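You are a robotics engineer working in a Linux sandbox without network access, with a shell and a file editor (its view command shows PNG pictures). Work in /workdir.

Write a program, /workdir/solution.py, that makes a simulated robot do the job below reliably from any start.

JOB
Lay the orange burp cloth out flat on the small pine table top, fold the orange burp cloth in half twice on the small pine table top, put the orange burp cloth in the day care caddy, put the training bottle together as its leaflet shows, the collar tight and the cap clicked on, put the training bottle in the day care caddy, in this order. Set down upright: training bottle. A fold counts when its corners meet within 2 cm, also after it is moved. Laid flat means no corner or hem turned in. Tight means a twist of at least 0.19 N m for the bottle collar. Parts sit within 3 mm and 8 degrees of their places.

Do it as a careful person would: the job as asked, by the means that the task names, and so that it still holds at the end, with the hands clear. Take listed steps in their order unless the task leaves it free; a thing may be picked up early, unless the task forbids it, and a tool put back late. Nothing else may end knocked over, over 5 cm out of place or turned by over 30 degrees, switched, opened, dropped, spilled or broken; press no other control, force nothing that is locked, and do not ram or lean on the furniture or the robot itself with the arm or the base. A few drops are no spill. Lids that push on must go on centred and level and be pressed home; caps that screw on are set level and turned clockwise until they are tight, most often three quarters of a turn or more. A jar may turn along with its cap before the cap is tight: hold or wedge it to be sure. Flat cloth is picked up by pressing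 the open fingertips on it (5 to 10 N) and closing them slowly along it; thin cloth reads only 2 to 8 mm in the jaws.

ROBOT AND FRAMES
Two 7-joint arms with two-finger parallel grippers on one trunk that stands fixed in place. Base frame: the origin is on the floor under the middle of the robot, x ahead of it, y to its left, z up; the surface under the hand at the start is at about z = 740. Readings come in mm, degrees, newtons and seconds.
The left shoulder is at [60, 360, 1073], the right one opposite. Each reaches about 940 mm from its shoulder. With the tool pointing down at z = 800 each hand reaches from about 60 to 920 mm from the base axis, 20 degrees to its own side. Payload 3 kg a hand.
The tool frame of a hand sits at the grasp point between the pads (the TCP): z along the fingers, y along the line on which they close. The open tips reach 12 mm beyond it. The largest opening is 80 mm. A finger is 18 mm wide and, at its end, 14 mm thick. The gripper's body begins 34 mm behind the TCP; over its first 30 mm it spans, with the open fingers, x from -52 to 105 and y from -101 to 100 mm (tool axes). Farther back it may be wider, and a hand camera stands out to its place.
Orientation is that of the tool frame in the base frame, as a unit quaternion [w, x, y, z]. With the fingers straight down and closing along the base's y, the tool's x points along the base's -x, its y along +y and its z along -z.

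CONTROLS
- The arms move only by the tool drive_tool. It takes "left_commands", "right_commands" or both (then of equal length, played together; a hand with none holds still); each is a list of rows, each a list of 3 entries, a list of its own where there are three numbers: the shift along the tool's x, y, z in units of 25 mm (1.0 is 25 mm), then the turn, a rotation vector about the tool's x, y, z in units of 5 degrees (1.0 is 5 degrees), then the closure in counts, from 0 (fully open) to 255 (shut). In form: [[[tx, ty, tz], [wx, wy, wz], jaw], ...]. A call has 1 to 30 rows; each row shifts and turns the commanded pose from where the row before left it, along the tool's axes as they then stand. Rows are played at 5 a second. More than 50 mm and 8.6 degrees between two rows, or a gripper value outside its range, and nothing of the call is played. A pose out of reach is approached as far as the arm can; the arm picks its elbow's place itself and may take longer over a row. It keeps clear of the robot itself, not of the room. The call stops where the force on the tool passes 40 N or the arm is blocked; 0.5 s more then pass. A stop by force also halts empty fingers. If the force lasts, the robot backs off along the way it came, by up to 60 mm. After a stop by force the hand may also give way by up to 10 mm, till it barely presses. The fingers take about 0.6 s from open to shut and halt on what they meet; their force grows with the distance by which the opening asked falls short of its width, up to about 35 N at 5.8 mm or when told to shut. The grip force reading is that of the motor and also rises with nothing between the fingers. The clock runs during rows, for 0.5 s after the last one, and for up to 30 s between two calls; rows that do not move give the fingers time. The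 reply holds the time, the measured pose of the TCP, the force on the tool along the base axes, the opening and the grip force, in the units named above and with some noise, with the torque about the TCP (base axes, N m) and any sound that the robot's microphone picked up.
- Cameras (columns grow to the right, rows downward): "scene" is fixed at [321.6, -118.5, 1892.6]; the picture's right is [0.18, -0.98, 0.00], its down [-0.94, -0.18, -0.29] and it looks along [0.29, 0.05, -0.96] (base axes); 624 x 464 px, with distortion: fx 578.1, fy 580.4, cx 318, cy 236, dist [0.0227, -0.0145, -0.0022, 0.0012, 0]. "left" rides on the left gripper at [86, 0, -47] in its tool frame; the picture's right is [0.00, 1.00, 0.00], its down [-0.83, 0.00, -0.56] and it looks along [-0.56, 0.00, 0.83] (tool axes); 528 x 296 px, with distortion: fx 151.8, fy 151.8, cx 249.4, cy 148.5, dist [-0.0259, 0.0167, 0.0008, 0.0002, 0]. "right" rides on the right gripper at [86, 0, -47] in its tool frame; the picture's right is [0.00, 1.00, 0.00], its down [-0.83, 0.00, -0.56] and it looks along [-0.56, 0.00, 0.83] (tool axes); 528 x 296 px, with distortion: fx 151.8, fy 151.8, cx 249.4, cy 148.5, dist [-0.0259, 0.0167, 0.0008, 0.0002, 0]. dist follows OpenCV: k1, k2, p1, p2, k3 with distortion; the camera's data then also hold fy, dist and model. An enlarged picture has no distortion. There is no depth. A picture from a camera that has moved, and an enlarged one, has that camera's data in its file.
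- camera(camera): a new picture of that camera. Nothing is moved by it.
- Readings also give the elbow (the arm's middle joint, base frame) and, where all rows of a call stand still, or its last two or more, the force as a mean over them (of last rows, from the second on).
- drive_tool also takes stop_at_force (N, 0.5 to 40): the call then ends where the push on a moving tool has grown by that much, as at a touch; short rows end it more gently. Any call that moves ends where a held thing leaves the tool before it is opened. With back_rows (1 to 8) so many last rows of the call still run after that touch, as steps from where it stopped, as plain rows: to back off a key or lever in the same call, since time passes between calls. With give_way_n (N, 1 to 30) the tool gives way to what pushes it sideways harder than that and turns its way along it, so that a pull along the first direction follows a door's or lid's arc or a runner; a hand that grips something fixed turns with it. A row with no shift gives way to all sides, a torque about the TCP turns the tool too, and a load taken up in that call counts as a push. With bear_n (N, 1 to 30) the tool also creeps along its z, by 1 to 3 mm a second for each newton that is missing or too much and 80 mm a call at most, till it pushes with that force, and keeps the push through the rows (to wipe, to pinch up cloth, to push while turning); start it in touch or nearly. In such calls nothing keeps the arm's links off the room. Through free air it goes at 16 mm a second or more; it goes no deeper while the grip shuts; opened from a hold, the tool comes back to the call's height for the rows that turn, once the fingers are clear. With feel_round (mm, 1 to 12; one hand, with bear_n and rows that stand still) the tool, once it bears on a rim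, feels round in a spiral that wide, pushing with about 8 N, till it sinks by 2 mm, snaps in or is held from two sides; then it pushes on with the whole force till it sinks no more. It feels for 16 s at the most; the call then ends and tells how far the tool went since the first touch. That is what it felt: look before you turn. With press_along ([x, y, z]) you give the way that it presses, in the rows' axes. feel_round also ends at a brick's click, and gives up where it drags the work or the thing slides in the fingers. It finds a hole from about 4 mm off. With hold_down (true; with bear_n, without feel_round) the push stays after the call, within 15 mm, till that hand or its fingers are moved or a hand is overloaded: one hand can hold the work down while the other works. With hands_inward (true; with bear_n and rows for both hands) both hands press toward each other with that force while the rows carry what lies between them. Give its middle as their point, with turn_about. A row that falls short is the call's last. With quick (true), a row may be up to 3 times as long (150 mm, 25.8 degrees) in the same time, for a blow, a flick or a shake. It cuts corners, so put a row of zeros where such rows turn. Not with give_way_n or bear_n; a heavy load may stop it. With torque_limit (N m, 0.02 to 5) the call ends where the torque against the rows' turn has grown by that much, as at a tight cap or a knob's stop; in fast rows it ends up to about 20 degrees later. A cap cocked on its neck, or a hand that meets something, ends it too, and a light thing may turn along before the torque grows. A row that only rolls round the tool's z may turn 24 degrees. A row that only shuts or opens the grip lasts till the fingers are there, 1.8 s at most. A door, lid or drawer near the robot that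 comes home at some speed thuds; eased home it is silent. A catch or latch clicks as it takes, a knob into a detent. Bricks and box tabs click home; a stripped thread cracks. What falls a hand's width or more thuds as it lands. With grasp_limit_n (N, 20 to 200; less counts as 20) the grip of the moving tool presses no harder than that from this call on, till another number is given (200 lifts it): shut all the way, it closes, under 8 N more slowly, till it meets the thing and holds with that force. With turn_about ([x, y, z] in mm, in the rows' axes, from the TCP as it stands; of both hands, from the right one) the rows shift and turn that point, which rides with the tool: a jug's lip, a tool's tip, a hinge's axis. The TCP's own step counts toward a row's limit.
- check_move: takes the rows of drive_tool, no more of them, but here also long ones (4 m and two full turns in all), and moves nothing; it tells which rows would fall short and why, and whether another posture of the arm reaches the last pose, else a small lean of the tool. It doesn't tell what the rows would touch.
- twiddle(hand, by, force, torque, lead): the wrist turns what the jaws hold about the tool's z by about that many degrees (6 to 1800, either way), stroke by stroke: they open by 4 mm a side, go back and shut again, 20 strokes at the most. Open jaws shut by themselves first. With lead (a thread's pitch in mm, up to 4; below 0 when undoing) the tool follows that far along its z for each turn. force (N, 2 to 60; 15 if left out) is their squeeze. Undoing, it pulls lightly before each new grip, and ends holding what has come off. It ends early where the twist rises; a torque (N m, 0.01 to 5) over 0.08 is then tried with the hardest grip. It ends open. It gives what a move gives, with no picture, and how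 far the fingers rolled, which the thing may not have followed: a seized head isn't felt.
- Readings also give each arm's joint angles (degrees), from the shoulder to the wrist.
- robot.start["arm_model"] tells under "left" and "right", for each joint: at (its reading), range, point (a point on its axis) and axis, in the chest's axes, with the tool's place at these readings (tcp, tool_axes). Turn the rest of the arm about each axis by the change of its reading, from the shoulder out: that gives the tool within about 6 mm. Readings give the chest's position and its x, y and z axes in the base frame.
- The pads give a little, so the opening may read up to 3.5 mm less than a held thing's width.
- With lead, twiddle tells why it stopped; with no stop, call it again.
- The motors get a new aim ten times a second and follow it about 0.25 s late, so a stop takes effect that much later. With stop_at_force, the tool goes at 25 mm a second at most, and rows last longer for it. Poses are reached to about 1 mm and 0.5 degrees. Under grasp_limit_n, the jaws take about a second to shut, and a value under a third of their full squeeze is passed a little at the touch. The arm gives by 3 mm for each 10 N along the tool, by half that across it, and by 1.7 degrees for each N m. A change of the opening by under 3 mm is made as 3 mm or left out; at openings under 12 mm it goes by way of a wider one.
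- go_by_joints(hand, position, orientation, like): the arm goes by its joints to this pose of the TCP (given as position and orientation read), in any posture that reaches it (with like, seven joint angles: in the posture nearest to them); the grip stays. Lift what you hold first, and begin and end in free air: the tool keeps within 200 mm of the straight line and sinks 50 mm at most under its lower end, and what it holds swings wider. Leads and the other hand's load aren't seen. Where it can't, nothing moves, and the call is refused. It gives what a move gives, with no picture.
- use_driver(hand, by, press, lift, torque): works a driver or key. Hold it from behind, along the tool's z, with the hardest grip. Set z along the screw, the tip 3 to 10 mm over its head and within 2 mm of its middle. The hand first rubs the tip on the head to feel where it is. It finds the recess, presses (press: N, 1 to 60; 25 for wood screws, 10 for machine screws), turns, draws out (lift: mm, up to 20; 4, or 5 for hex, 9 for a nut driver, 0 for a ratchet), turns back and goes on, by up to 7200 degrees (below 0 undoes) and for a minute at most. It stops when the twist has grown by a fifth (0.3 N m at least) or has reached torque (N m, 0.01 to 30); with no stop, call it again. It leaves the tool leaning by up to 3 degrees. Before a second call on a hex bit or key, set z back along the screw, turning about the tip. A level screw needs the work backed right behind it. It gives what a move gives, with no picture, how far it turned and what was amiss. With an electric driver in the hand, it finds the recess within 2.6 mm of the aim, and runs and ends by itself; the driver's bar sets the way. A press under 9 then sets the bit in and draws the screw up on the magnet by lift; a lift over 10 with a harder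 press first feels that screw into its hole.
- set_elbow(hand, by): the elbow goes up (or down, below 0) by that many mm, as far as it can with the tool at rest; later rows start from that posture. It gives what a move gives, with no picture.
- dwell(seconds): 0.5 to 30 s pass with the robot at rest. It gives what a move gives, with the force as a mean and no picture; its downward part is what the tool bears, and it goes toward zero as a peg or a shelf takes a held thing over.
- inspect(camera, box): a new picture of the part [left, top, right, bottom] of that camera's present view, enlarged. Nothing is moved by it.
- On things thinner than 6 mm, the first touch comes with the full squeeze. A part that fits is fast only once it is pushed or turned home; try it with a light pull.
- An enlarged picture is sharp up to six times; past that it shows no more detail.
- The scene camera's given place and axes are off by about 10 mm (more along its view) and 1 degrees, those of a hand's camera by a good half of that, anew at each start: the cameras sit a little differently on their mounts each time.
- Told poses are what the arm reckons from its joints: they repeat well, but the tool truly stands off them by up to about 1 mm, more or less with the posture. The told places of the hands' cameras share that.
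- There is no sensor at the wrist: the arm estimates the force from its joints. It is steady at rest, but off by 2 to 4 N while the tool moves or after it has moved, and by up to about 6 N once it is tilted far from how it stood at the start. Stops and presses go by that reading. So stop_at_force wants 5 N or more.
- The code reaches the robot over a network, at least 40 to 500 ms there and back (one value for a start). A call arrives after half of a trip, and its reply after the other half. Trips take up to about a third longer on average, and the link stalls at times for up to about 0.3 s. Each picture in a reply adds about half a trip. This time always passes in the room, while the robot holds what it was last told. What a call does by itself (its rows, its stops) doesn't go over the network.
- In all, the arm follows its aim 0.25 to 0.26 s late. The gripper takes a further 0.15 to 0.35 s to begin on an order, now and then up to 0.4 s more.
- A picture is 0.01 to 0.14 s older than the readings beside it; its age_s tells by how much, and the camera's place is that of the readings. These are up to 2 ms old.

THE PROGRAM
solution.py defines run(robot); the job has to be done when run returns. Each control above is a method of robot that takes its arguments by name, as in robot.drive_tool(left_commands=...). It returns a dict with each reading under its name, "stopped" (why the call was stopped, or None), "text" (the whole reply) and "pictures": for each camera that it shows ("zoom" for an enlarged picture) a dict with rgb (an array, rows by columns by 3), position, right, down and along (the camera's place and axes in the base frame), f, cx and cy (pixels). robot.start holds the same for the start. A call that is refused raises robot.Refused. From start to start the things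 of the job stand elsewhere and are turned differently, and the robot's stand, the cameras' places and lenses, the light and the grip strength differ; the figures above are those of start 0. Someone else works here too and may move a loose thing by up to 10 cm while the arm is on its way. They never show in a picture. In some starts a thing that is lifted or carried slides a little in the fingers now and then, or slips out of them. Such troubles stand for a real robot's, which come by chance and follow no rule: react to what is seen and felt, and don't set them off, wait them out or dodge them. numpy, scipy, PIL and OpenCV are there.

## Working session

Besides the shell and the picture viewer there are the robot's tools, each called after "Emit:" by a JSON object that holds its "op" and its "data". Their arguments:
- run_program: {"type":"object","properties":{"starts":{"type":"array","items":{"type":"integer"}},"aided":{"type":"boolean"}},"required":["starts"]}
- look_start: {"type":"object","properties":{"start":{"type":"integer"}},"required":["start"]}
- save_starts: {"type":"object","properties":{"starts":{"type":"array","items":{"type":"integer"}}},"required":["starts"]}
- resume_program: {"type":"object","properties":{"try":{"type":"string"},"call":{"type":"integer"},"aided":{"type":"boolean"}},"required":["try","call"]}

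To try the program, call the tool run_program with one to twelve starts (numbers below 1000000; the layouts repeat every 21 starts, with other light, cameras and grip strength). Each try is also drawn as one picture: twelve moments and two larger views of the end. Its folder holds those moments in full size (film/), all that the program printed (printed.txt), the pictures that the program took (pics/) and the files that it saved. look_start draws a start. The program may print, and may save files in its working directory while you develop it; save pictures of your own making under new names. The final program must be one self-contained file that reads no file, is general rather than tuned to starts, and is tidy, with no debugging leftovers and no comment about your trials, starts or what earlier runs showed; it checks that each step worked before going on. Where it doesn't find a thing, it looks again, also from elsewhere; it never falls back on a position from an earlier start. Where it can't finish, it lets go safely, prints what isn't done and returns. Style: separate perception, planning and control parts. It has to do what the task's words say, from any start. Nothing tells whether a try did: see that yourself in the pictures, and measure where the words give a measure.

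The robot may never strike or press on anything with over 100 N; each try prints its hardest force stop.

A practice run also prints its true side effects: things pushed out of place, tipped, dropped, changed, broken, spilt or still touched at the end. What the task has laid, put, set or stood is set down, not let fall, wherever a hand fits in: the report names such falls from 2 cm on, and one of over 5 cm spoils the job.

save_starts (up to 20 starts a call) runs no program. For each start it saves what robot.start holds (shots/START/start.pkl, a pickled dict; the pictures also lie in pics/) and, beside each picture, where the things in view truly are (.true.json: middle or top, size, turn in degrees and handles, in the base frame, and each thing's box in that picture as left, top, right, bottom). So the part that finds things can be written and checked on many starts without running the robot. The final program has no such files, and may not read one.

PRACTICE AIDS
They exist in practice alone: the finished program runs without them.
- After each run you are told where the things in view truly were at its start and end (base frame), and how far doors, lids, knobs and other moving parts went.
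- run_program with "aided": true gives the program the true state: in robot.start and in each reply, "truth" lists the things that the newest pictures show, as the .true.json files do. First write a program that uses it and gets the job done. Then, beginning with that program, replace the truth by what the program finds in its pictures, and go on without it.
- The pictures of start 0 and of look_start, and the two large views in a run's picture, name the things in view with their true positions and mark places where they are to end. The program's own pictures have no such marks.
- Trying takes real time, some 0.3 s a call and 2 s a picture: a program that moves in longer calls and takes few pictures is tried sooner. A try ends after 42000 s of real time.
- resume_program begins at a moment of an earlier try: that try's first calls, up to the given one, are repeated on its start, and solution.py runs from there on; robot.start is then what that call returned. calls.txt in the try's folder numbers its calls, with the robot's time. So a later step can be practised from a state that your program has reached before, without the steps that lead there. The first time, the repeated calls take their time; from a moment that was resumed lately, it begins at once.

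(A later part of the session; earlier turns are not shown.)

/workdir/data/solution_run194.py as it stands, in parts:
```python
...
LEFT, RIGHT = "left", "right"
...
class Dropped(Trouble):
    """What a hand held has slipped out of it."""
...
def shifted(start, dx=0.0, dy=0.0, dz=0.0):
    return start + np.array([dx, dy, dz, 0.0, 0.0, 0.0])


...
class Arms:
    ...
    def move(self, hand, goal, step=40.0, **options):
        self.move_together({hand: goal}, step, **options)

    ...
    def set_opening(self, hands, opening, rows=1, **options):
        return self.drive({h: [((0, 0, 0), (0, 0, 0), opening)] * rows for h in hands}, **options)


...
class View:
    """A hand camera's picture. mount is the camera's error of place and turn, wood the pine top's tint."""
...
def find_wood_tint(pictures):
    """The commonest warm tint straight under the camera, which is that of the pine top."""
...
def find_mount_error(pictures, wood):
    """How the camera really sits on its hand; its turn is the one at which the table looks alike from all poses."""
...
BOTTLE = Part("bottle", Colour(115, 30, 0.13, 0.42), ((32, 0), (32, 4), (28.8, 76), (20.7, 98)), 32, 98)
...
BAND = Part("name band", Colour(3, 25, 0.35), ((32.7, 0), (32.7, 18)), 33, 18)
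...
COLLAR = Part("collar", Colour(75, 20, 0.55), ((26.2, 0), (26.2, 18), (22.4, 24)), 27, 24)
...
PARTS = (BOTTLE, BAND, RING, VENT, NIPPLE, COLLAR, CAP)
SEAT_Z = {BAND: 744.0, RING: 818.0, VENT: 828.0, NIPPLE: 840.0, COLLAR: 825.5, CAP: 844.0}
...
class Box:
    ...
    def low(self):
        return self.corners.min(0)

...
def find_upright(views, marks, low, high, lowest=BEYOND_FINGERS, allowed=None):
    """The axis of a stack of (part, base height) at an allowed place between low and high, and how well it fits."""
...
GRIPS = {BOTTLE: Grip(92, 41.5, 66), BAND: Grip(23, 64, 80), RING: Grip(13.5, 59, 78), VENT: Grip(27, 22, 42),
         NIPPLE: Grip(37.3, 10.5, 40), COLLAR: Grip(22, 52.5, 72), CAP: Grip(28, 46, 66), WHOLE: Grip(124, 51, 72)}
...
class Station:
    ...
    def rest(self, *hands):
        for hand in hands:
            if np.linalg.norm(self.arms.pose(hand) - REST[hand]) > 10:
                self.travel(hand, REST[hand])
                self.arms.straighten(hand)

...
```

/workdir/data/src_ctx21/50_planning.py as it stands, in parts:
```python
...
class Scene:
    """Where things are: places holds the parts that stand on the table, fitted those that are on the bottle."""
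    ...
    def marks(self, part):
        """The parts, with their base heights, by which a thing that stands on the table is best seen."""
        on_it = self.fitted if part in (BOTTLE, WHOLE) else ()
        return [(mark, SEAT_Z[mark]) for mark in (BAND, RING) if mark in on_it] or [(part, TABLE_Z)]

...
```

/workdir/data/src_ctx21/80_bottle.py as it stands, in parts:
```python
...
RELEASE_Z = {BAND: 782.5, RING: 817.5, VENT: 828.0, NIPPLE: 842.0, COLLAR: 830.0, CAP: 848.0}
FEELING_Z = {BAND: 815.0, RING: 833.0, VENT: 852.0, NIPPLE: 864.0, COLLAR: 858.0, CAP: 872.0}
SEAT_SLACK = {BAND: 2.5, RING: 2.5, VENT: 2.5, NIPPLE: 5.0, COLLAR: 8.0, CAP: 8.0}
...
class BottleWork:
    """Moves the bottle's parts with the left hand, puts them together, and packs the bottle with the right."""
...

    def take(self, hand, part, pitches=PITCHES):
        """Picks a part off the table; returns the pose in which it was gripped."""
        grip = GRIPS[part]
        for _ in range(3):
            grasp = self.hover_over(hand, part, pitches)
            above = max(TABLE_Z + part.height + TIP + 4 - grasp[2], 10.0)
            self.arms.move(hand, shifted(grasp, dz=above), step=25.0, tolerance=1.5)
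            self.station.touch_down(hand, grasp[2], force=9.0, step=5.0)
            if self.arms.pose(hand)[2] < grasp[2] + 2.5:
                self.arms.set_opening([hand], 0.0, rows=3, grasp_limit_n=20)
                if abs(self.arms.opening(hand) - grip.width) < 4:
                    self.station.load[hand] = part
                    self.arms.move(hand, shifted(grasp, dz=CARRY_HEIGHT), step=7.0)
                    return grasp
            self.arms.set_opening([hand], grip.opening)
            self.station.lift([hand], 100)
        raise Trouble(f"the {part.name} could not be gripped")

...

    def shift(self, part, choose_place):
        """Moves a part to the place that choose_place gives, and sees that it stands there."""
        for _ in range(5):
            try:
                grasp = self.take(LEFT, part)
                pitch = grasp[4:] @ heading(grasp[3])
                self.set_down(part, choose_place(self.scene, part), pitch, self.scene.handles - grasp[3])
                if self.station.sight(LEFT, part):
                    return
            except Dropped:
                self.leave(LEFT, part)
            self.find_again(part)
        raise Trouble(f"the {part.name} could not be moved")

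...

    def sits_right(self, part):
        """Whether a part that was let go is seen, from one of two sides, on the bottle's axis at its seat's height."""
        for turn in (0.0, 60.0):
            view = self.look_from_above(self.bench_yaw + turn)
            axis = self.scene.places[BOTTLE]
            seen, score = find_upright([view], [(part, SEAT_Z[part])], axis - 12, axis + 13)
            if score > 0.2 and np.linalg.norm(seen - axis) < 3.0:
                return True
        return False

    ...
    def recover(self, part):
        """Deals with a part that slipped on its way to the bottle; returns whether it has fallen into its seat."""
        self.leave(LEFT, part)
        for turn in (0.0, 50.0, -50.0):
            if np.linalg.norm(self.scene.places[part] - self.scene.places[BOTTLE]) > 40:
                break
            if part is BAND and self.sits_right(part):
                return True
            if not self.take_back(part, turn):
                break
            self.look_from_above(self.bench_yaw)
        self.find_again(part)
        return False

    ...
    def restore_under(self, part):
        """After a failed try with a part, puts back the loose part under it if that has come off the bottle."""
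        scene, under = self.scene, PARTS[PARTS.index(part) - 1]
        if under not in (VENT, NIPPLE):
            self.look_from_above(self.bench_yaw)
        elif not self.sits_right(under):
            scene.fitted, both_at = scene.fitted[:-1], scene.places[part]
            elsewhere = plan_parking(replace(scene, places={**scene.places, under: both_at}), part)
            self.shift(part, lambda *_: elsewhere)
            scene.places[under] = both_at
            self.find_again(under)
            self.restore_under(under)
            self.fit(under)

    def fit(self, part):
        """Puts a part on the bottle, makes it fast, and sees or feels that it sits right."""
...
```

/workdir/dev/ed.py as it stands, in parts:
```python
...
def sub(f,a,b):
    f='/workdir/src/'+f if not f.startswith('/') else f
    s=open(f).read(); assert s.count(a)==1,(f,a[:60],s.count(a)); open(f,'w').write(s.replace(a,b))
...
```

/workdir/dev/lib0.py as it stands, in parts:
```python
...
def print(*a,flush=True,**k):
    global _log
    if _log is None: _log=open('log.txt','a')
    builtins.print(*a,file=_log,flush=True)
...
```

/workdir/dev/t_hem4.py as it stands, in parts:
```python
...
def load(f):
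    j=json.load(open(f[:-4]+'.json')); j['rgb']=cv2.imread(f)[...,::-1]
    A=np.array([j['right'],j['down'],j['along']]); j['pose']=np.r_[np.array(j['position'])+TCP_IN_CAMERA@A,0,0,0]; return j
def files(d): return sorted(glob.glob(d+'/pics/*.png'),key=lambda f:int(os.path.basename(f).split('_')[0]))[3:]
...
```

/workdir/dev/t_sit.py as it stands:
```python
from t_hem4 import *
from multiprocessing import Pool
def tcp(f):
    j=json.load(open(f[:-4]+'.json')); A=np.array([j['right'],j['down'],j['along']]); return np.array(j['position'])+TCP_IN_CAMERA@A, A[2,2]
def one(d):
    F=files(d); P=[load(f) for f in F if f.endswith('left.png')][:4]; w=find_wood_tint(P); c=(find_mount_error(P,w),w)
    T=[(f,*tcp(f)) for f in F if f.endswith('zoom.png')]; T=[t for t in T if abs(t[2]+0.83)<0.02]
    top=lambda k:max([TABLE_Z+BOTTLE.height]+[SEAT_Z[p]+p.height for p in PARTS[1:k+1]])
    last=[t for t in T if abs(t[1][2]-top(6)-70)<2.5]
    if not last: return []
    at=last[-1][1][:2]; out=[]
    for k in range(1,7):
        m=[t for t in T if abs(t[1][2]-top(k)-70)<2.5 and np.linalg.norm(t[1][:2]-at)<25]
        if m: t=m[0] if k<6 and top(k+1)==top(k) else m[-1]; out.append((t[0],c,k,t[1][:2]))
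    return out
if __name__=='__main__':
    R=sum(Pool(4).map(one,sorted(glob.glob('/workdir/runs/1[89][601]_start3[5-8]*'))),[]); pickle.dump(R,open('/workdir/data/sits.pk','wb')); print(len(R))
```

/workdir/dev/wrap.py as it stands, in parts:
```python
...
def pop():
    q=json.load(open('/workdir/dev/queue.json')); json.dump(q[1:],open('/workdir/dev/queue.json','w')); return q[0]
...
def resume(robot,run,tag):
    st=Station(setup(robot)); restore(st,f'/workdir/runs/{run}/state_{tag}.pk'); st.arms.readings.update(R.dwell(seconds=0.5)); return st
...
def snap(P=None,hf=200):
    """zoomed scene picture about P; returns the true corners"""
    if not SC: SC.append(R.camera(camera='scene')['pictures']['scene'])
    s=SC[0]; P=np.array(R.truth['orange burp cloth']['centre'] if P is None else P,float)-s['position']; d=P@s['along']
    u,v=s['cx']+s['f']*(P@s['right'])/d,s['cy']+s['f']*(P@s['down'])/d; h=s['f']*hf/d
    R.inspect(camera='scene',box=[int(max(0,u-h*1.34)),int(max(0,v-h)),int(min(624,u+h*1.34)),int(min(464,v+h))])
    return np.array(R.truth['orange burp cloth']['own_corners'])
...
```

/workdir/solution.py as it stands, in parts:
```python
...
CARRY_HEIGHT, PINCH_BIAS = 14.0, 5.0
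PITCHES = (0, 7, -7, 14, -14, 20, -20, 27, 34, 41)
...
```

View /workdir/view/a.png

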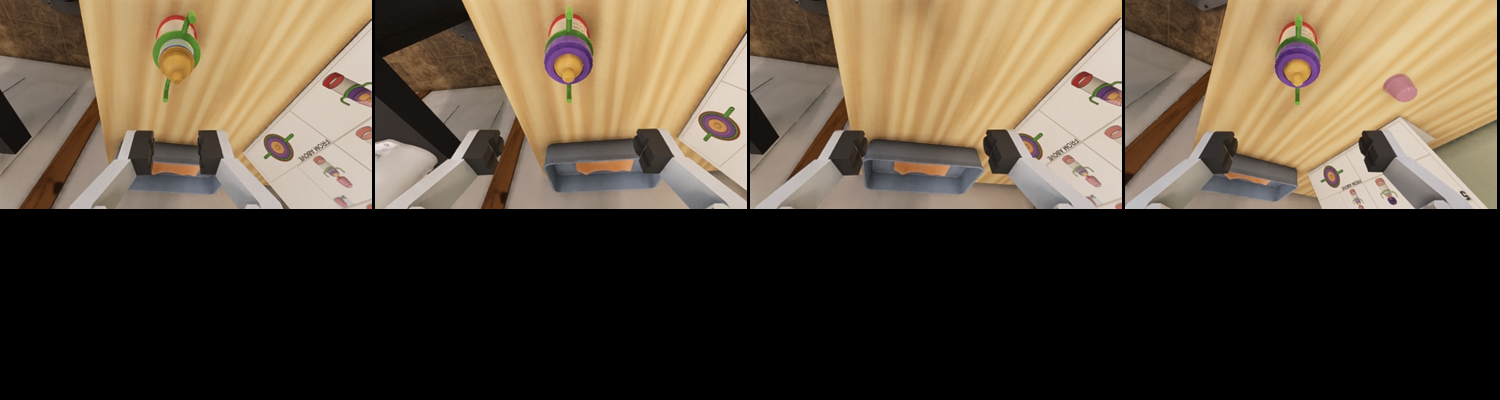

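```bash
cd /workdir/dev; cat t_sit2.py | cut -c1-250; cat > t_sit3.py <<'E'
from t_hem4 import *
from t_sit import tcp
d='/workdir/runs/199_start407'; F=files(d); P=[load(f) for f in F if f.endswith('left.png')][:4]; w=find_wood_tint(P); c=(find_mount_error(P,w),w)
sc=Scene(None,None,None,{}); sc.fitted=tuple(PARTS[1:5]); print(sc.marks(BOTTLE))
for n in(670,687,718):
    f=d+'/pics/%d_zoom.png'%n; v=View(load(f),*c); at=tcp(f)[0][:2]
    ax,s=find_upright([v],sc.marks(BOTTLE),at-20,at+21)
    print(n,ax.round(1),round(s,2),[(z,round(float(np.linalg.norm(r[0]-ax)),1),round(r[1],2)) for z in(825.5,830,835,840) for r in [find_upright([v],[(COLLAR,z)],ax-12,ax+13)]])
E
python t_sit3.py | cut -c1-400; grep -n "def marks" -A12 ../src/50_planning.py; ls ../runs/195_start388/*.pk; grep -n "fit nipple\|fit air vent\|^[0-9]* fit " ../runs/195_start388/steps.log ../runs/195_start396/steps.log
```

```text
from t_hem4 import *
R=pickle.load(open('/workdir/data/sits.pk','rb')); O={k:[] for k in range(1,7)}
for f,c,k,at in R:
    v=View(load(f),*c); marks=[(m,SEAT_Z[m]) for m in (BAND,RING)[:k]]
    axis,s0=find_upright([v],marks,at-20,at+21); seen,s=find_upright([v],[(PARTS[k],SEAT_Z[PARTS[k]])],axis-12,axis+13)
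    u=unit(at-v.centre[:2]); O[k].append((int(f.split('start')[1][:3]),s0,s,np.linalg.norm(seen-axis),(seen-axis)@u,(seen-axis)@turned(u,90.)))
np.set_printoptions(precision=2)
for k,a in O.items():
    a=np.array(a); print(PARTS[k].name,len(a),'axis',a[:,1].min().round(2),'score',np.sort(a[:,2])[[0,1,2,len(a)//2]],'off',np.sort(a[:,3])[[len(a)//2,-3,-2,-1]],'along',a[:,4].mean().round(2),a[:,4].std().round(2),'aside',a[:,5].std().round(2),'343:
[(Part(name='name band', colour=Colour(hue=3, spread=25, weakest=0.35, strongest=9.0), profile=((32.7, 0), (32.7, 18)), span=33, height=18), 744.0), (Part(name='handle ring', colour=Colour(hue=-141, spread=30, weakest=0.25, strongest=9.0), profile=((30, 0), (30, 5)), span=58, height=34), 818.0)]
670 [607.6 -17.1] 0.44 [(825.5, 24.0, np.float64(0.0)), (830, 24.0, np.float64(0.0)), (835, 24.0, np.float64(0.0)), (840, 24.0, np.float64(0.0))]
687 [608.  -17.4] 0.33 [(825.5, 3.2, np.float64(0.65)), (830, 1.1, np.float64(0.69)), (835, 1.7, np.float64(0.47)), (840, 2.3, np.float64(0.33))]
718 [577.  107.8] 0.33 [(825.5, 3.0, np.float64(0.64)), (830, 0.8, np.float64(0.68)), (835, 1.8, np.float64(0.47)), (840, 2.0, np.float64(0.33))]
142:    def marks(self, part):
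143-        """The parts, with their base heights, by which a thing that stands on the table is best seen."""
144-        on_it = self.fitted if part in (BOTTLE, WHOLE) else ()
145-        return [(mark, SEAT_Z[mark]) for mark in (BAND, RING) if mark in on_it] or [(part, TABLE_Z)]
146-
147-    def ring_z(self, part):
148-        """The height of the handle ring if it is, or is on, that part."""
149-        return dict(self.marks(part)).get(RING)
150-
151-    @property
152-    def front(self):
153-        return self.table.low[0]
154-
../runs/195_start388/moves.pk
../runs/195_start388/state_assembled.pk
../runs/195_start388/state_band.pk
../runs/195_start388/state_cap.pk
../runs/195_start388/state_cleared.pk
../runs/195_start388/state_collar.pk
../runs/195_start388/state_flat.pk
../runs/195_start388/state_fold1.pk
../runs/195_start388/state_fold2.pk
../runs/195_start388/state_nipple.pk
../runs/195_start388/state_packed.pk
../runs/195_start388/state_ring.pk
../runs/195_start388/state_vent.pk
../runs/195_start388/steps.log:109:315 fit name band -> None
../runs/195_start388/steps.log:138:352 fit handle ring -> None
../runs/195_start388/steps.log:156:374 fit air vent -> None
../runs/195_start388/steps.log:174:395 fit nipple -> None
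../runs/195_start388/steps.log:205:452 fit collar -> None
../runs/195_start388/steps.log:219:480 fit cap -> None
../runs/195_start396/steps.log:122:369 fit name band -> None
../runs/195_start396/steps.log:163:435 fit handle ring -> None
../runs/195_start396/steps.log:181:457 fit air vent -> None
../runs/195_start396/steps.log:199:478 fit nipple -> None
../runs/195_start396/steps.log:230:534 fit collar -> None
../runs/195_start396/steps.log:261:586 fit cap -> None
```

```bash
cd /workdir/dev; cat > e_tmp.py <<'E'
from ed import *
f='80_bottle.py'
sub(f,"FEELING_Z = {","LANDING_Z = {BAND: SEAT_Z[BAND], COLLAR: RELEASE_Z[COLLAR]}\nFEELING_Z = {")
sub(f,'''    def sits_right(self, part):
        """Whether a part that was let go is seen, from one of two sides, on the bottle's axis at its seat's height."""''','''    def sits_right(self, part, heights=SEAT_Z):
        """Whether a part that was let go is seen, from one of two sides, on the bottle's axis at its height."""''')
sub(f,"find_upright([view], [(part, SEAT_Z[part])], axis - 12","find_upright([view], [(part, heights[part])], axis - 12")
sub(f,"            if part is BAND and self.sits_right(part):","            if part in LANDING_Z and self.sits_right(part, LANDING_Z):")
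E
python e_tmp.py
cat > cdrop.py <<'E'
from wrap import *
import wrap
def run(robot):
    q=pop(); st=resume(robot,q['run'],q['tag']); b=BottleWork(st); name,dx,dy=eval(q['do']); part=globals()[name]; low=BottleWork.lower_onto_bottle; n=[0]
    def staged(s,p,over):
        n[0]+=1
        if n[0]>1: return low(s,p,over)
        s.arms.move(LEFT,shifted(over,dx=dx,dy=dy),step=8.); s.arms.set_opening([LEFT],GRIPS[p].opening,rows=3); raise Dropped('staged')
    BottleWork.lower_onto_bottle=staged
    try:
        for p in PARTS[PARTS.index(part):]: b.fit(p)
        print('ok')
    except Trouble as e: print('trouble',e)
    st.rest(LEFT); snap([*st.scene.places[BOTTLE],800],250)
E
./use.sh cdrop; python q.py 195_start388 nipple "'COLLAR',0,0" 195_start388 nipple "'COLLAR',6,3" 195_start388 nipple "'COLLAR',-4,10" 195_start388 nipple "'COLLAR',14,-8"
```

```text
(no output)
```

Emit:
{"op": "resume_program", "data": {"try": "195_start388", "call": 395, "aided": true}}

```text
start 388: the program ran to its end; ended at 786 s after 133 calls; force stops 0; side effects: none; picture: runs/200_start388/film.png
truly, at the start (base frame, mm): orange burp cloth middle [418.0, -59.0, 751.0], its own corners [[327.0, -161.0, 741.0], [565.0, -220.0, 746.0], [512.0, 46.0, 741.0], [271.0, 100.0, 742.0]], 60% lying open; small pine table top top [610.0, -83.0, 740.0], turned 90.0 degrees; day caddy top [470.0, -395.0, 744.0], turned -90.0 degrees; training bottle middle [430.0, 146.0, 789.0], turned 98.0 degrees; name band middle [563.0, 223.0, 749.0], turned 32.0 degrees; handle ring middle [331.0, 217.0, 757.0], turned 99.0 degrees; air vent middle [554.0, 313.0, 751.0], turned 22.0 degrees; bottle nipple middle [655.0, 73.0, 758.0], turned 28.0 degrees; bottle collar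 middle [428.0, 264.0, 752.0], turned -31.0 degrees; travel cap middle [800.0, 190.0, 761.0], turned 80.0 degrees; day care caddy middle [470.0, -395.0, 770.0], turned -90.0 degrees; bottle leaflet middle [827.0, -102.0, 873.0], turned -87.0 degrees; chocolate chip blondie middle [510.0, 483.0, 754.0], turned -93.0 degrees
truly, at the end (base frame, mm): orange burp cloth middle [480.0, -397.0, 746.0], its own corners [[387.0, -333.0, 746.0], [388.0, -333.0, 745.0], [394.0, -338.0, 747.0], [392.0, -332.0, 746.0]], 27% lying open; small pine table top top [610.0, -83.0, 740.0], turned 90.0 degrees; day caddy top [470.0, -395.0, 744.0], turned -90.0 degrees; training bottle middle [466.0, -6.0, 789.0], turned -55.0 degrees; name band middle [466.0, -5.0, 754.0], turned -127.0 degrees; handle ring middle [466.0, -5.0, 835.0], turned -59.0 degrees; air vent middle [466.0, -6.0, 839.0], turned -136.0 degrees; bottle nipple middle [466.0, -6.0, 859.0], turned -122.0 degrees; bottle collar middle [466.0, -6.0, 838.0], turned 142.0 degrees; travel cap middle [466.0, -6.0, 865.0], turned 80.0 degrees; lemon bar middle [400.0, 483.0, 754.0], turned -89.0 degrees; day care caddy middle [470.0, -395.0, 770.0], turned -90.0 degrees; chocolate chip blondie middle [510.0, 483.0, 754.0], turned -93.0 degrees; small baking sheet middle [455.0, 520.0, 746.0], turned -90.0 degrees; fudge brownie middle [400.0, 558.0, 754.0], turned -87.0 degrees; raspberry bar middle [510.0, 558.0, 754.0], turned -91.0 degrees
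ok
```

Emit:
{"op": "resume_program", "data": {"try": "195_start388", "call": 395, "aided": true}}

```text
start 388: the program ran to its end; ended at 848 s after 172 calls; force stops 0; side effects: none; picture: runs/201_start388/film.png
truly, at the start (base frame, mm): orange burp cloth middle [418.0, -59.0, 751.0], its own corners [[327.0, -161.0, 741.0], [565.0, -220.0, 746.0], [512.0, 46.0, 741.0], [271.0, 100.0, 742.0]], 60% lying open; small pine table top top [610.0, -83.0, 740.0], turned 90.0 degrees; day caddy top [470.0, -395.0, 744.0], turned -90.0 degrees; training bottle middle [430.0, 146.0, 789.0], turned 98.0 degrees; name band middle [563.0, 223.0, 749.0], turned 32.0 degrees; handle ring middle [331.0, 217.0, 757.0], turned 99.0 degrees; air vent middle [554.0, 313.0, 751.0], turned 22.0 degrees; bottle nipple middle [655.0, 73.0, 758.0], turned 28.0 degrees; bottle collar middle [428.0, 264.0, 752.0], turned -31.0 degrees; travel cap middle [800.0, 190.0, 761.0], turned 80.0 degrees; day care caddy middle [470.0, -395.0, 770.0], turned -90.0 degrees; bottle leaflet middle [827.0, -102.0, 873.0], turned -87.0 degrees; chocolate chip blondie middle [510.0, 483.0, 754.0], turned -93.0 degrees
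truly, at the end (base frame, mm): orange burp cloth middle [480.0, -397.0, 746.0], its own corners [[387.0, -333.0, 746.0], [388.0, -333.0, 745.0], [394.0, -338.0, 747.0], [392.0, -332.0, 746.0]], 27% lying open; small pine table top top [610.0, -83.0, 740.0], turned 90.0 degrees; day caddy top [470.0, -395.0, 744.0], turned -90.0 degrees; training bottle middle [461.0, -3.0, 789.0], turned -74.0 degrees; name band middle [461.0, -3.0, 754.0], turned -145.0 degrees; handle ring middle [461.0, -3.0, 835.0], turned -78.0 degrees; bottle nipple middle [461.0, -3.0, 859.0], turned -139.0 degrees; bottle collar middle [461.0, -3.0, 838.0], turned -106.0 degrees; travel cap middle [461.0, -3.0, 865.0], turned 80.0 degrees; lemon bar middle [400.0, 483.0, 754.0], turned -89.0 degrees; day care caddy middle [470.0, -395.0, 770.0], turned -90.0 degrees; chocolate chip blondie middle [510.0, 483.0, 754.0], turned -93.0 degrees; small baking sheet middle [455.0, 520.0, 746.0], turned -90.0 degrees; fudge brownie middle [400.0, 558.0, 754.0], turned -87.0 degrees; raspberry bar middle [510.0, 558.0, 754.0], turned -91.0 degrees; bottle leaflet middle [827.0, -102.0, 873.0], turned -87.0 degrees
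ok
```

Emit:
{"op": "resume_program", "data": {"try": "195_start388", "call": 395, "aided": true}}

```text
start 388: the program ran to its end; ended at 841 s after 161 calls; force stops 0; side effects: none; picture: runs/202_start388/film.png
truly, at the start (base frame, mm): orange burp cloth middle [418.0, -59.0, 751.0], its own corners [[327.0, -161.0, 741.0], [565.0, -220.0, 746.0], [512.0, 46.0, 741.0], [271.0, 100.0, 742.0]], 60% lying open; small pine table top top [610.0, -83.0, 740.0], turned 90.0 degrees; day caddy top [470.0, -395.0, 744.0], turned -90.0 degrees; training bottle middle [430.0, 146.0, 789.0], turned 98.0 degrees; name band middle [563.0, 223.0, 749.0], turned 32.0 degrees; handle ring middle [331.0, 217.0, 757.0], turned 99.0 degrees; air vent middle [554.0, 313.0, 751.0], turned 22.0 degrees; bottle nipple middle [655.0, 73.0, 758.0], turned 28.0 degrees; bottle collar middle [428.0, 264.0, 752.0], turned -31.0 degrees; travel cap middle [800.0, 190.0, 761.0], turned 80.0 degrees; day care caddy middle [470.0, -395.0, 770.0], turned -90.0 degrees; bottle leaflet middle [827.0, -102.0, 873.0], turned -87.0 degrees; chocolate chip blondie middle [510.0, 483.0, 754.0], turned -93.0 degrees
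truly, at the end (base frame, mm): orange burp cloth middle [480.0, -397.0, 746.0], its own corners [[387.0, -333.0, 746.0], [388.0, -333.0, 745.0], [394.0, -338.0, 747.0], [392.0, -332.0, 746.0]], 27% lying open; small pine table top top [610.0, -83.0, 740.0], turned 90.0 degrees; day caddy top [470.0, -395.0, 744.0], turned -90.0 degrees; training bottle middle [467.0, -5.0, 789.0], turned -53.0 degrees; name band middle [466.0, -4.0, 754.0], turned -125.0 degrees; handle ring middle [466.0, -5.0, 835.0], turned -58.0 degrees; bottle nipple middle [467.0, -5.0, 859.0], turned -121.0 degrees; bottle collar middle [467.0, -5.0, 838.0], turned -77.0 degrees; travel cap middle [467.0, -5.0, 865.0], turned 79.0 degrees; lemon bar middle [400.0, 483.0, 754.0], turned -89.0 degrees; day care caddy middle [470.0, -395.0, 770.0], turned -90.0 degrees; chocolate chip blondie middle [510.0, 483.0, 754.0], turned -93.0 degrees; small baking sheet middle [455.0, 520.0, 746.0], turned -90.0 degrees; fudge brownie middle [400.0, 558.0, 754.0], turned -87.0 degrees; raspberry bar middle [510.0, 558.0, 754.0], turned -91.0 degrees; bottle leaflet middle [827.0, -102.0, 873.0], turned -87.0 degrees
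ok
```

Emit:
{"op": "resume_program", "data": {"try": "195_start388", "call": 395, "aided": true}}

```text
start 388: the program ran to its end; ended at 760 s after 134 calls; force stops 0; side effects: none; picture: runs/203_start388/film.png
truly, at the start (base frame, mm): orange burp cloth middle [418.0, -59.0, 751.0], its own corners [[327.0, -161.0, 741.0], [565.0, -220.0, 746.0], [512.0, 46.0, 741.0], [271.0, 100.0, 742.0]], 60% lying open; small pine table top top [610.0, -83.0, 740.0], turned 90.0 degrees; day caddy top [470.0, -395.0, 744.0], turned -90.0 degrees; training bottle middle [430.0, 146.0, 789.0], turned 98.0 degrees; name band middle [563.0, 223.0, 749.0], turned 32.0 degrees; handle ring middle [331.0, 217.0, 757.0], turned 99.0 degrees; air vent middle [554.0, 313.0, 751.0], turned 22.0 degrees; bottle nipple middle [655.0, 73.0, 758.0], turned 28.0 degrees; bottle collar middle [428.0, 264.0, 752.0], turned -31.0 degrees; travel cap middle [800.0, 190.0, 761.0], turned 80.0 degrees; day care caddy middle [470.0, -395.0, 770.0], turned -90.0 degrees; bottle leaflet middle [827.0, -102.0, 873.0], turned -87.0 degrees; chocolate chip blondie middle [510.0, 483.0, 754.0], turned -93.0 degrees
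truly, at the end (base frame, mm): orange burp cloth middle [480.0, -397.0, 746.0], its own corners [[387.0, -333.0, 746.0], [388.0, -333.0, 745.0], [394.0, -338.0, 747.0], [392.0, -332.0, 746.0]], 27% lying open; small pine table top top [610.0, -83.0, 740.0], turned 90.0 degrees; day caddy top [470.0, -395.0, 744.0], turned -90.0 degrees; training bottle middle [448.0, -2.0, 789.0], turned 100.0 degrees; name band middle [448.0, -2.0, 754.0], turned 30.0 degrees; handle ring middle [448.0, -2.0, 835.0], turned 97.0 degrees; air vent middle [448.0, -2.0, 839.0], turned 21.0 degrees; bottle nipple middle [517.0, 145.0, 758.0], turned -59.0 degrees; bottle collar middle [523.0, 148.0, 754.0], turned 47.0 degrees; travel cap middle [800.0, 190.0, 761.0], turned 80.0 degrees; lemon bar middle [400.0, 483.0, 754.0], turned -89.0 degrees; day care caddy middle [470.0, -395.0, 770.0], turned -90.0 degrees; chocolate chip blondie middle [510.0, 483.0, 754.0], turned -93.0 degrees; small baking sheet middle [455.0, 520.0, 746.0], turned -90.0 degrees; fudge brownie middle [400.0, 558.0, 754.0], turned -87.0 degrees; raspberry bar middle [510.0, 558.0, 754.0], turned -91.0 degrees
trouble the nipple was not found on the table
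```

```bash
cd /workdir; cat solution.py | head -3; cut -c1-210 runs/203_start388/steps.log; for r in 200 201 202; do echo $r; grep "roll\|recover\|take_back\|sits_right" runs/${r}_start388/steps.log | cut -c1-60 | tr '\n' ';'; echo; done
```

```text
import sys; sys.path.insert(0,'/workdir/dev')
from cdrop import run
4 find_upright ((collar 740.00)) [408.3 244.1] [449.3 285.1] 2.00 -> ([427.8 263.4] 0.80) (err [-0.2 -0.6] tz 740.00 tilt 0)
4 hover_over left collar (0) -> [427.8 263.4 762.  -89.6   0.   -0. ]
8 take left collar (0) -> [427.8 263.4 762.  -89.6   0.   -0. ]
8 plan_low_carry left [427.9 263.7 776.5 -89.7   0.1   0.4] [456.2   0.4 925.   62.8   0.    0. ] collar -> ([362.5 123.5 776.5 -13.5   0.    0.2] [379.5 101.1 776.5   0.4   0.    0.2])
14 find_upright ((name band 744.00) (handle ring 818.00)) [436.2 -19.6] [477.2  21.4] 0.26 -> ([456.4   1.6] 0.43) (err [0.4 0.6] tz 745.00 tilt 0)
14 find_handles [456.4   1.6] 818.00 -> 100.00 (100.00 (903.00 927.00))
14 find_upright ((collar 903.20)) [432.3 -24.3] [481.3  24.7] 2.00 -> ([456.6  -0.8] 0.55) (err [0.6 0.2] tz 903.00 tilt 0)
14 offset_in_hand collar -> 0.56
14 bring_over_bottle collar 62.77 -> [456.4   1.6 925.   62.8   0.    0. ]
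16 ! put_on_seat collar staged
19 leave left collar -> None
23 find_upright ((name band 744.00) (handle ring 818.00)) [436.4 -18.4] [477.4  22.6] 0.26 -> ([456.4   0.6] 0.39) (err [ 0.4 -0.4] tz 745.00 tilt 0)
23 find_handles [456.4   0.6] 818.00 -> 100.00 (100.00 (829.00 894.00))
23 look_from_above -87.11 ->
23 find_upright ((collar 830.00)) [444.4 -11.4] [469.4  13.6] -> ([469.4 -16.1] 0.27) (err [  3.4 -11.1] tz 829.00 tilt 42)
26 find_upright ((name band 744.00) (handle ring 818.00)) [436.4 -19.4] [477.4  21.6] 0.26 -> ([456.7   0.6] 0.43) (err [ 0.7 -0.4] tz 745.00 tilt 0)
26 find_handles [456.7   0.6] 818.00 -> 100.00 (100.00 (829.00 894.00))
26 look_from_above -27.19 ->
26 find_upright ((collar 830.00)) [444.7 -11.4] [469.7  13.6] -> ([467.9  -9.9] 0.22) (err [ 1.9 -4.9] tz 829.00 tilt 42)
26 sits_right collar -> False
29 find_upright ((name band 744.00) (handle ring 818.00)) [436.7 -19.4] [477.7  21.6] 0.26 -> ([456.4   0.6] 0.39) (err [ 0.4 -0.4] tz 745.00 tilt 0)
29 find_handles [456.4   0.6] 818.00 -> 100.00 (100.00 (829.00 894.00))
29 look_from_above -80.00 ->
30 reach_around_bottle 858.00 0.00 -> [457.3   1.  858.  -79.6   0.1  -0.1]
34 plan_parking collar -> [565.1  70. ]
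44 leave left collar -> None
44 set_down collar [565.1  70. ] 0.00 0.00 -> None
44 put_aside collar [565.1  70. ] 0.00 -> None
44 take_back collar 0.00 -> True
48 find_upright ((name band 744.00) (handle ring 818.00)) [436.4 -19.4] [477.4  21.6] 0.26 -> ([448.4  -2.1] 0.44) (err [ 0.4 -0.1] tz 745.00 tilt 0)
48 find_handles [448.4  -2.1] 818.00 -> 96.00 (97.00 (739.00 768.00))
48 look_from_above -87.19 ->
56 find_patch -> ([562.1  67.9] 0.43)
66 find_upright (. . .) ((collar 740.00)) [502.1   7.9] [623.1 128.9] 0.26 -> ([554.6  77.6] 0.74) (err [ 1.6 -1.4] tz 739.00 tilt 4)
66 find_again collar -> None
66 recover collar -> False
70 find_upright ((name band 744.00) (handle ring 818.00)) [428.4 -22.1] [469.4  18.9] 0.26 -> ([448.2  -1.9] 0.45) (err [0.2 0.1] tz 745.00 tilt 0)
70 find_handles [448.2  -1.9] 818.00 -> 96.00 (97.00 (739.00 768.00))
70 look_from_above -87.99 ->
70 find_upright ((nipple 840.00)) [436.2 -13.9] [461.2  11.1] -> ([458.9   9.1] 0.01) (err [-88.1 -71.9] tz 740.00 tilt 0)
73 find_upright ((name band 744.00) (handle ring 818.00)) [428.2 -21.9] [469.2  19.1] 0.26 -> ([448.9  -2.4] 0.44) (err [ 0.9 -0.4] tz 745.00 tilt 0)
73 find_handles [448.9  -2.4] 818.00 -> 96.00 (97.00 (739.00 768.00))
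73 look_from_above -27.99 ->
73 find_upright ((nipple 840.00)) [436.9 -14.4] [461.9  10.6] -> ([459.2  12.4] 0.00) (err [-87.8 -68.7] tz 740.00 tilt 0)
73 sits_right nipple -> False
73 plan_parking collar -> [515.1 160. ]
76 find_upright ((collar 740.00)) [534.6  57.6] [575.6  98.6] 2.00 -> ([552.4  78.1] 0.74) (err [-0.6 -0.9] tz 739.00 tilt 4)
76 hover_over left collar (0 7 -7 14 -14 20 -20 27 34 41) -> [ 552.4   78.1  762.  -114.7   -0.    -0. ]
80 take left collar -> [ 552.4   78.1  762.  -114.7   -0.    -0. ]
80 plan_low_carry left [ 552.4   77.9  776.7 -114.6   -0.1    0.4] [ 515.1  160.   776.7 -118.7    0.     0. ] collar -> ([ 515.1  160.   776.7 -118.7    0.     0. ])
86 leave left collar -> None
86 set_down collar [515.1 160. ] 0.00 210.72 -> None
87 find_upright ((collar 740.00)) [495.7 140.3] [536.7 181.3] 2.00 -> ([522.  146.8] 0.75) (err [-1.  -1.2] tz 740.00 tilt 4)
87 shift collar -> None
95 find_patch -> ([522.1 147.9] 0.21)
105 find_upright (. . .) ((nipple 740.00)) [462.1  87.9] [583.1 208.9] 0.26 -> ([517.1 151.1] 0.09) (err [0.1 6.1] tz 740.00 tilt 0)
105 find_lie (. . .) nipple ((nipple 740.00)) [522.1 147.9] -> (Lie[526.6 136.8 760.4] t105 b120 -0.37) (mid [517.7 152.3 755.7] true {'centre': [517.0, 145.0, 758.0], 'tilt': 0})
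105 find_upright (. . .) ((nipple 740.00)) [462.1  87.9] [583.1 208.9] 0.26 -> ([517.1 151.1] 0.09) (err [0.1 6.1] tz 740.00 tilt 0)
105 find_patch -> ([270.1  27.9] 0.01)
111 find_patch -> ([270.1  79.9] 0.02)
117 find_patch -> ([906.1 359.9] 0.03)
132 find_patch -> ([ 250.1 -268.1] 0.05)
132 ! find_again nipple the nipple was not found on the table
132 ! restore_under collar the nipple was not found on the table
132 ! fit collar the nipple was not found on the table
200
23 sits_right collar -> True;23 recover collar -> True;32 roll 140.00 5.00 -> None;46 roll 140.00 5.00 -> None;60 roll 140.00 5.00 -> None;74 roll 140.00 5.00 -> None;88 roll 140.00 5.00 -> None;99 sits_right collar -> True;
201
26 sits_right collar -> False;44 take_back collar 0.00 -> True;65 recover collar -> False;69 sits_right nipple -> True;85 roll 300.00 12.00 -> None;99 roll 140.00 5.00 -> None;113 roll 140.00 5.00 -> None;127 roll 140.00 5.00 -> None;138 sits_right collar -> True;
202
28 sits_right nipple -> True;51 sits_right collar -> True;51 recover collar -> True;60 roll 140.00 5.00 -> None;74 roll 140.00 5.00 -> None;88 roll 140.00 5.00 -> None;102 roll 140.00 5.00 -> None;116 roll 140.00 5.00 -> None;127 sits_right collar -> True;
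```

```bash
cd /workdir/dev; cat > e_tmp.py <<'E'
from ed import *
f='80_bottle.py'
sub(f,"    def take(self, hand, part, pitches=PITCHES):","    def take(self, hand, part, pitches=PITCHES, height=CARRY_HEIGHT):")
sub(f,"self.arms.move(hand, shifted(grasp, dz=CARRY_HEIGHT), step=7.0)","self.arms.move(hand, shifted(grasp, dz=height), step=7.0)")
sub(f,'''    def shift(self, part, choose_place):
        """Moves a part to the place that choose_place gives, and sees that it stands there."""''','''    def shift(self, part, choose_place, height=CARRY_HEIGHT):
        """Carries a part at that height to the place that choose_place gives, and sees that it stands there."""''')
sub(f,"                grasp = self.take(LEFT, part)\n","                grasp = self.take(LEFT, part, height=height)\n")
sub(f,"self.shift(part, lambda *_: elsewhere)","self.shift(part, lambda *_: elsewhere, under.height + CARRY_HEIGHT)")
E
python e_tmp.py; diff -r ../data/src_ctx21 ../src | grep '^[<>]' | cut -c1-140; python q.py 195_start388 nipple "'COLLAR',14,-8" 195_start388 nipple "'COLLAR',-13,-9"; cat ../solution.py
```

```text
> LANDING_Z = {BAND: SEAT_Z[BAND], COLLAR: RELEASE_Z[COLLAR]}
<     def take(self, hand, part, pitches=PITCHES):
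>     def take(self, hand, part, pitches=PITCHES, height=CARRY_HEIGHT):
<                     self.arms.move(hand, shifted(grasp, dz=CARRY_HEIGHT), step=7.0)
>                     self.arms.move(hand, shifted(grasp, dz=height), step=7.0)
<     def shift(self, part, choose_place):
<         """Moves a part to the place that choose_place gives, and sees that it stands there."""
>     def shift(self, part, choose_place, height=CARRY_HEIGHT):
>         """Carries a part at that height to the place that choose_place gives, and sees that it stands there."""
<                 grasp = self.take(LEFT, part)
>                 grasp = self.take(LEFT, part, height=height)
<     def sits_right(self, part):
<         """Whether a part that was let go is seen, from one of two sides, on the bottle's axis at its seat's height."""
>     def sits_right(self, part, heights=SEAT_Z):
>         """Whether a part that was let go is seen, from one of two sides, on the bottle's axis at its height."""
<             seen, score = find_upright([view], [(part, SEAT_Z[part])], axis - 12, axis + 13)
>             seen, score = find_upright([view], [(part, heights[part])], axis - 12, axis + 13)
<             if part is BAND and self.sits_right(part):
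>             if part in LANDING_Z and self.sits_right(part, LANDING_Z):
<             self.shift(part, lambda *_: elsewhere)
>             self.shift(part, lambda *_: elsewhere, under.height + CARRY_HEIGHT)
import sys; sys.path.insert(0,'/workdir/dev')
from cdrop import run
```

Emit:
{"op": "resume_program", "data": {"try": "195_start388", "call": 395, "aided": true}}

```text
start 388: the program ran to its end; ended at 1041 s after 308 calls; force stops 0; side effects: none; picture: runs/204_start388/film.png
truly, at the start (base frame, mm): orange burp cloth middle [418.0, -59.0, 751.0], its own corners [[327.0, -161.0, 741.0], [565.0, -220.0, 746.0], [512.0, 46.0, 741.0], [271.0, 100.0, 742.0]], 60% lying open; small pine table top top [610.0, -83.0, 740.0], turned 90.0 degrees; day caddy top [470.0, -395.0, 744.0], turned -90.0 degrees; training bottle middle [430.0, 146.0, 789.0], turned 98.0 degrees; name band middle [563.0, 223.0, 749.0], turned 32.0 degrees; handle ring middle [331.0, 217.0, 757.0], turned 99.0 degrees; air vent middle [554.0, 313.0, 751.0], turned 22.0 degrees; bottle nipple middle [655.0, 73.0, 758.0], turned 28.0 degrees; bottle collar middle [428.0, 264.0, 752.0], turned -31.0 degrees; travel cap middle [800.0, 190.0, 761.0], turned 80.0 degrees; day care caddy middle [470.0, -395.0, 770.0], turned -90.0 degrees; bottle leaflet middle [827.0, -102.0, 873.0], turned -87.0 degrees; chocolate chip blondie middle [510.0, 483.0, 754.0], turned -93.0 degrees
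truly, at the end (base frame, mm): orange burp cloth middle [480.0, -397.0, 746.0], its own corners [[387.0, -333.0, 746.0], [388.0, -333.0, 745.0], [394.0, -338.0, 747.0], [392.0, -332.0, 746.0]], 27% lying open; small pine table top top [610.0, -83.0, 740.0], turned 90.0 degrees; day caddy top [470.0, -395.0, 744.0], turned -90.0 degrees; training bottle middle [454.0, -4.0, 789.0], turned 62.0 degrees; name band middle [454.0, -5.0, 754.0], turned -8.0 degrees; handle ring middle [454.0, -3.0, 835.0], turned 58.0 degrees; bottle nipple middle [455.0, -5.0, 859.0], turned 151.0 degrees; bottle collar middle [454.0, -4.0, 838.0], turned 28.0 degrees; travel cap middle [454.0, -4.0, 865.0], turned 79.0 degrees; lemon bar middle [400.0, 483.0, 754.0], turned -89.0 degrees; day care caddy middle [470.0, -395.0, 770.0], turned -90.0 degrees; chocolate chip blondie middle [510.0, 483.0, 754.0], turned -93.0 degrees; small baking sheet middle [455.0, 520.0, 746.0], turned -90.0 degrees; fudge brownie middle [400.0, 558.0, 754.0], turned -87.0 degrees; raspberry bar middle [510.0, 558.0, 754.0], turned -91.0 degrees; bottle leaflet middle [827.0, -102.0, 873.0], turned -87.0 degrees
ok
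```

Emit:
{"op": "resume_program", "data": {"try": "195_start388", "call": 395, "aided": true}}

```text
start 388: the program ran to its end; ended at 749 s after 95 calls; force stops 0; side effects: none; picture: runs/205_start388/film.png
truly, at the start (base frame, mm): orange burp cloth middle [418.0, -59.0, 751.0], its own corners [[327.0, -161.0, 741.0], [565.0, -220.0, 746.0], [512.0, 46.0, 741.0], [271.0, 100.0, 742.0]], 60% lying open; small pine table top top [610.0, -83.0, 740.0], turned 90.0 degrees; day caddy top [470.0, -395.0, 744.0], turned -90.0 degrees; training bottle middle [430.0, 146.0, 789.0], turned 98.0 degrees; name band middle [563.0, 223.0, 749.0], turned 32.0 degrees; handle ring middle [331.0, 217.0, 757.0], turned 99.0 degrees; air vent middle [554.0, 313.0, 751.0], turned 22.0 degrees; bottle nipple middle [655.0, 73.0, 758.0], turned 28.0 degrees; bottle collar middle [428.0, 264.0, 752.0], turned -31.0 degrees; travel cap middle [800.0, 190.0, 761.0], turned 80.0 degrees; day care caddy middle [470.0, -395.0, 770.0], turned -90.0 degrees; bottle leaflet middle [827.0, -102.0, 873.0], turned -87.0 degrees; chocolate chip blondie middle [510.0, 483.0, 754.0], turned -93.0 degrees
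truly, at the end (base frame, mm): orange burp cloth middle [480.0, -397.0, 746.0], its own corners [[387.0, -333.0, 746.0], [388.0, -333.0, 745.0], [394.0, -338.0, 747.0], [392.0, -332.0, 746.0]], 27% lying open; small pine table top top [610.0, -83.0, 740.0], turned 90.0 degrees; day caddy top [470.0, -395.0, 744.0], turned -90.0 degrees; training bottle middle [467.0, 1.0, 789.0], turned 107.0 degrees; name band middle [467.0, 0.0, 754.0], turned 36.0 degrees; handle ring middle [467.0, 1.0, 835.0], turned 101.0 degrees; air vent middle [306.0, -32.0, 759.0], turned 139.0 degrees; bottle nipple middle [320.0, -19.0, 767.0], turned 147.0 degrees; bottle collar middle [327.0, -13.0, 767.0], turned -32.0 degrees; travel cap middle [800.0, 190.0, 761.0], turned 80.0 degrees; day care caddy middle [470.0, -395.0, 770.0], turned -90.0 degrees; lemon bar middle [400.0, 483.0, 754.0], turned -89.0 degrees; bottle leaflet middle [827.0, -102.0, 873.0], turned -87.0 degrees; chocolate chip blondie middle [510.0, 483.0, 754.0], turned -93.0 degrees; small baking sheet middle [455.0, 520.0, 746.0], turned -90.0 degrees; fudge brownie middle [400.0, 558.0, 754.0], turned -87.0 degrees
trouble a hand did not get where it was sent (stopped in row 12 (right hand): the arm was blocked (forearm on something outside); the commanded pose is now the measured one)
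```

```bash
cd /workdir; grep -v "find_handles\|name band 744" runs/205_start388/steps.log | cut -c1-190 | sed -n '8,60p'; grep -v "^#" runs/205_start388/calls.log | tail -22 | cut -c1-150
```

```text
16 ! put_on_seat collar staged
19 leave left collar -> None
23 look_from_above -87.11 ->
23 find_upright ((collar 830.00)) [444.2 -11.4] [469.2  13.6] -> ([444.7 -15.6] 0.33) (err [ -2.3 -10.6] tz 834.00 tilt 40)
26 look_from_above -27.21 ->
26 find_upright ((collar 830.00)) [444.9 -11.4] [469.9  13.6] -> ([454.7 -11.6] 0.35) (err [ 7.7 -6.6] tz 834.00 tilt 40)
26 sits_right collar -> False
29 look_from_above -78.00 ->
30 reach_around_bottle 858.00 0.00 -> [457.3   0.9 858.5 -77.8  -0.    0.3]
34 plan_parking collar -> [325.1 -10. ]
44 leave left collar -> None
44 set_down collar [325.1 -10. ] 0.00 0.00 -> None
44 put_aside collar [325.1 -10. ] 0.00 -> None
44 take_back collar 0.00 -> True
48 look_from_above -87.19 ->
60 find_patch -> ([330.1  -0.1] 0.71)
76 find_upright (. . .) ((collar 740.00)) [270.1 -60.1] [391.1  60.9] 0.26 -> ([321.1 -10.1] 0.21) (err [-7.9  0.9] tz 747.00 tilt 40)
76 find_lie (. . .) collar ((collar 740.00)) [330.1  -0.1] -> (Lie[329.2  -8.2 782. ] t180 b5 0.70) (mid [329.2  -8.2 770. ] true {'centre': [329.0, -11.0, 774.0], 'tilt': 40})
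83 can_follow right 31 True
91 stand_up collar Lie[329.2  -8.2 782. ] t180 b5 -> True
93 ! find_again collar a hand did not get where it was sent (stopped in row 12 (right hand): the arm was blocked (forearm on something outside); the commanded pose is now the measured one)
93 ! recover collar a hand did not get where it was sent (stopped in row 12 (right hand): the arm was blocked (forearm on something outside); the commanded pose is now the measured one)
93 ! fit collar a hand did not get where it was sent (stopped in row 12 (right hand): the arm was blocked (forearm on something outside); the commanded pose is now the measured one)
74 701.9 drive_tool  l[10] [310.1, 25.7, 996.8] F[0.0, 0.2, 0.2] Tz0.15 w79.8 g0.1 E[60, 308, 1395] ["left joints allow a turn about the tool's z of: 
75 702.6 drive_tool  l[1] [310.2, 25.2, 996.5] F[0.1, 0.1, 0.5] Tz0.13 w79.8 g0.0 E[59, 308, 1394] ["left joints allow a turn about the tool's z of: [
76 None inspect {'camera': 'left', 'box': [213, 125, 306, 177]} 
77 707.0 drive_tool  l[10] [400.6, 379.7, 996.0] F[0.1, -1.8, 0.3] Tz0.16 w79.8 g0.0 E[-34, 376, 1385] ["left joints allow a turn about the tool's z o
78 708.2 drive_tool  l[3] [400.0, 379.4, 1090.1] F[1.2, -1.2, -0.7] Tz0.09 w79.8 g0.1 E[-75, 376, 1370] ["left joints allow a turn about the tool's z 
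79 710.1 drive_tool  r[4] [570.8, -320.8, 950.7] F[-2.1, 1.1, 0.2] Tz0.16 w72.0 g0.0 E[161, -348, 1382] J[14, 4, -10, 134, 1, 43, -87] ["right joints 
80 713.9 drive_tool  r[16] [326.6, -7.3, 949.9] F[-2.7, 0.1, -0.7] Tz0.09 w72.0 g0.1 E[68, -311, 1396] J[24, -8, 30, 147, 6, 41, 79] ["right joints al
81 715.5 go_by_joints {'hand': 'right'} r[0] [326.1, -6.9, 949.7] F[-0.1, 0.5, 0.4] Tz0.13 w72.0 g0.0 E[85, -325, 1397] J[52, -7, 1, 147, 0, 40, 83] 
82 716.3 drive_tool  r[1] [328.1, -7.6, 949.8] F[-1.4, 1.7, 0.2] Tz0.15 w72.0 g0.0 E[85, -324, 1397] J[52, -7, 1, 147, 0, 40, 83] ["right joints allow
83 None check_move  
84 719.7 drive_tool  r[5] [297.9, 10.2, 836.3] F[-2.2, 2.1, -0.4] Tz0.15 w72.0 g0.1 E[-84, -157, 1285] J[-37, -42, 112, 146, 23, 27, 87] ["right joint
85 723.1 drive_tool {'stop_at_force': 9.0} r[14] [327.1, -6.9, 775.2] F[-2.0, 1.5, 1.0] Tz-0.05 w72.0 g0.0 E[-45, -109, 1256] J[-53, -46, 126, 144, 27
86 725.4 drive_tool {'grasp_limit_n': 20} r[3] [327.3, -6.9, 775.3] F[-2.0, 1.6, 1.4] Tz-0.05 w53.2 g18.6 E[-45, -109, 1256] J[-53, -46, 126, 144, 27,
87 732.0 drive_tool  r[30] [324.4, -7.0, 795.5] F[-2.7, 2.4, -1.6] Tz0.14 w53.2 g18.4 E[63, -146, 1320] J[-75, -30, 135, 138, 21, 38, -47] ["right joi
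88 734.1 drive_tool  r[8] [324.9, -6.5, 788.4] F[-3.9, 1.5, 1.6] Tz0.35 w53.2 g18.8 E[42, -68, 1219] J[-76, -52, 136, 110, 7, 80, -37] ["right joints 
89 735.7 drive_tool {'stop_at_force': 6.0} r[5] [324.7, -6.6, 776.3] F[-4.5, 2.7, 0.3] Tz0.47 w53.2 g18.8 E[45, -65, 1211] J[-76, -54, 137, 110, 8, 79
90 737.2 drive_tool  r[3] [324.7, -6.6, 776.4] F[-4.5, 2.7, 0.2] Tz0.48 w72.2 g0.0 E[45, -65, 1211] J[-76, -54, 137, 110, 8, 79, -37] ["right joints a
91 741.0 drive_tool  r[16] [323.7, 51.6, 949.7] F[-3.1, 0.5, -0.6] Tz-0.02 w72.2 g0.0 E[102, -288, 1389] J[-59, 0, 116, 138, 1, 42, -33] ["right joint
92 745.2 go_by_joints {'hand': 'right'} r[0] [323.8, 51.5, 949.3] F[-2.1, 0.4, -0.4] Tz0.15 w72.2 g0.0 E[101, -287, 1389] J[-59, -1, 116, 138, 1, 42, 
93 749.2 drive_tool  r[12] [562.0, -305.8, 950.1] F[-1.2, 1.6, -0.4] Tz-0.03 w72.2 g0.2 E[169, -449, 1368] J[-75, 19, 82, 134, -26, 47, -65] ["right j
94 None camera {'camera': 'scene'} 
95 None inspect {'camera': 'scene', 'box': [155, 94, 531, 374]} 
```

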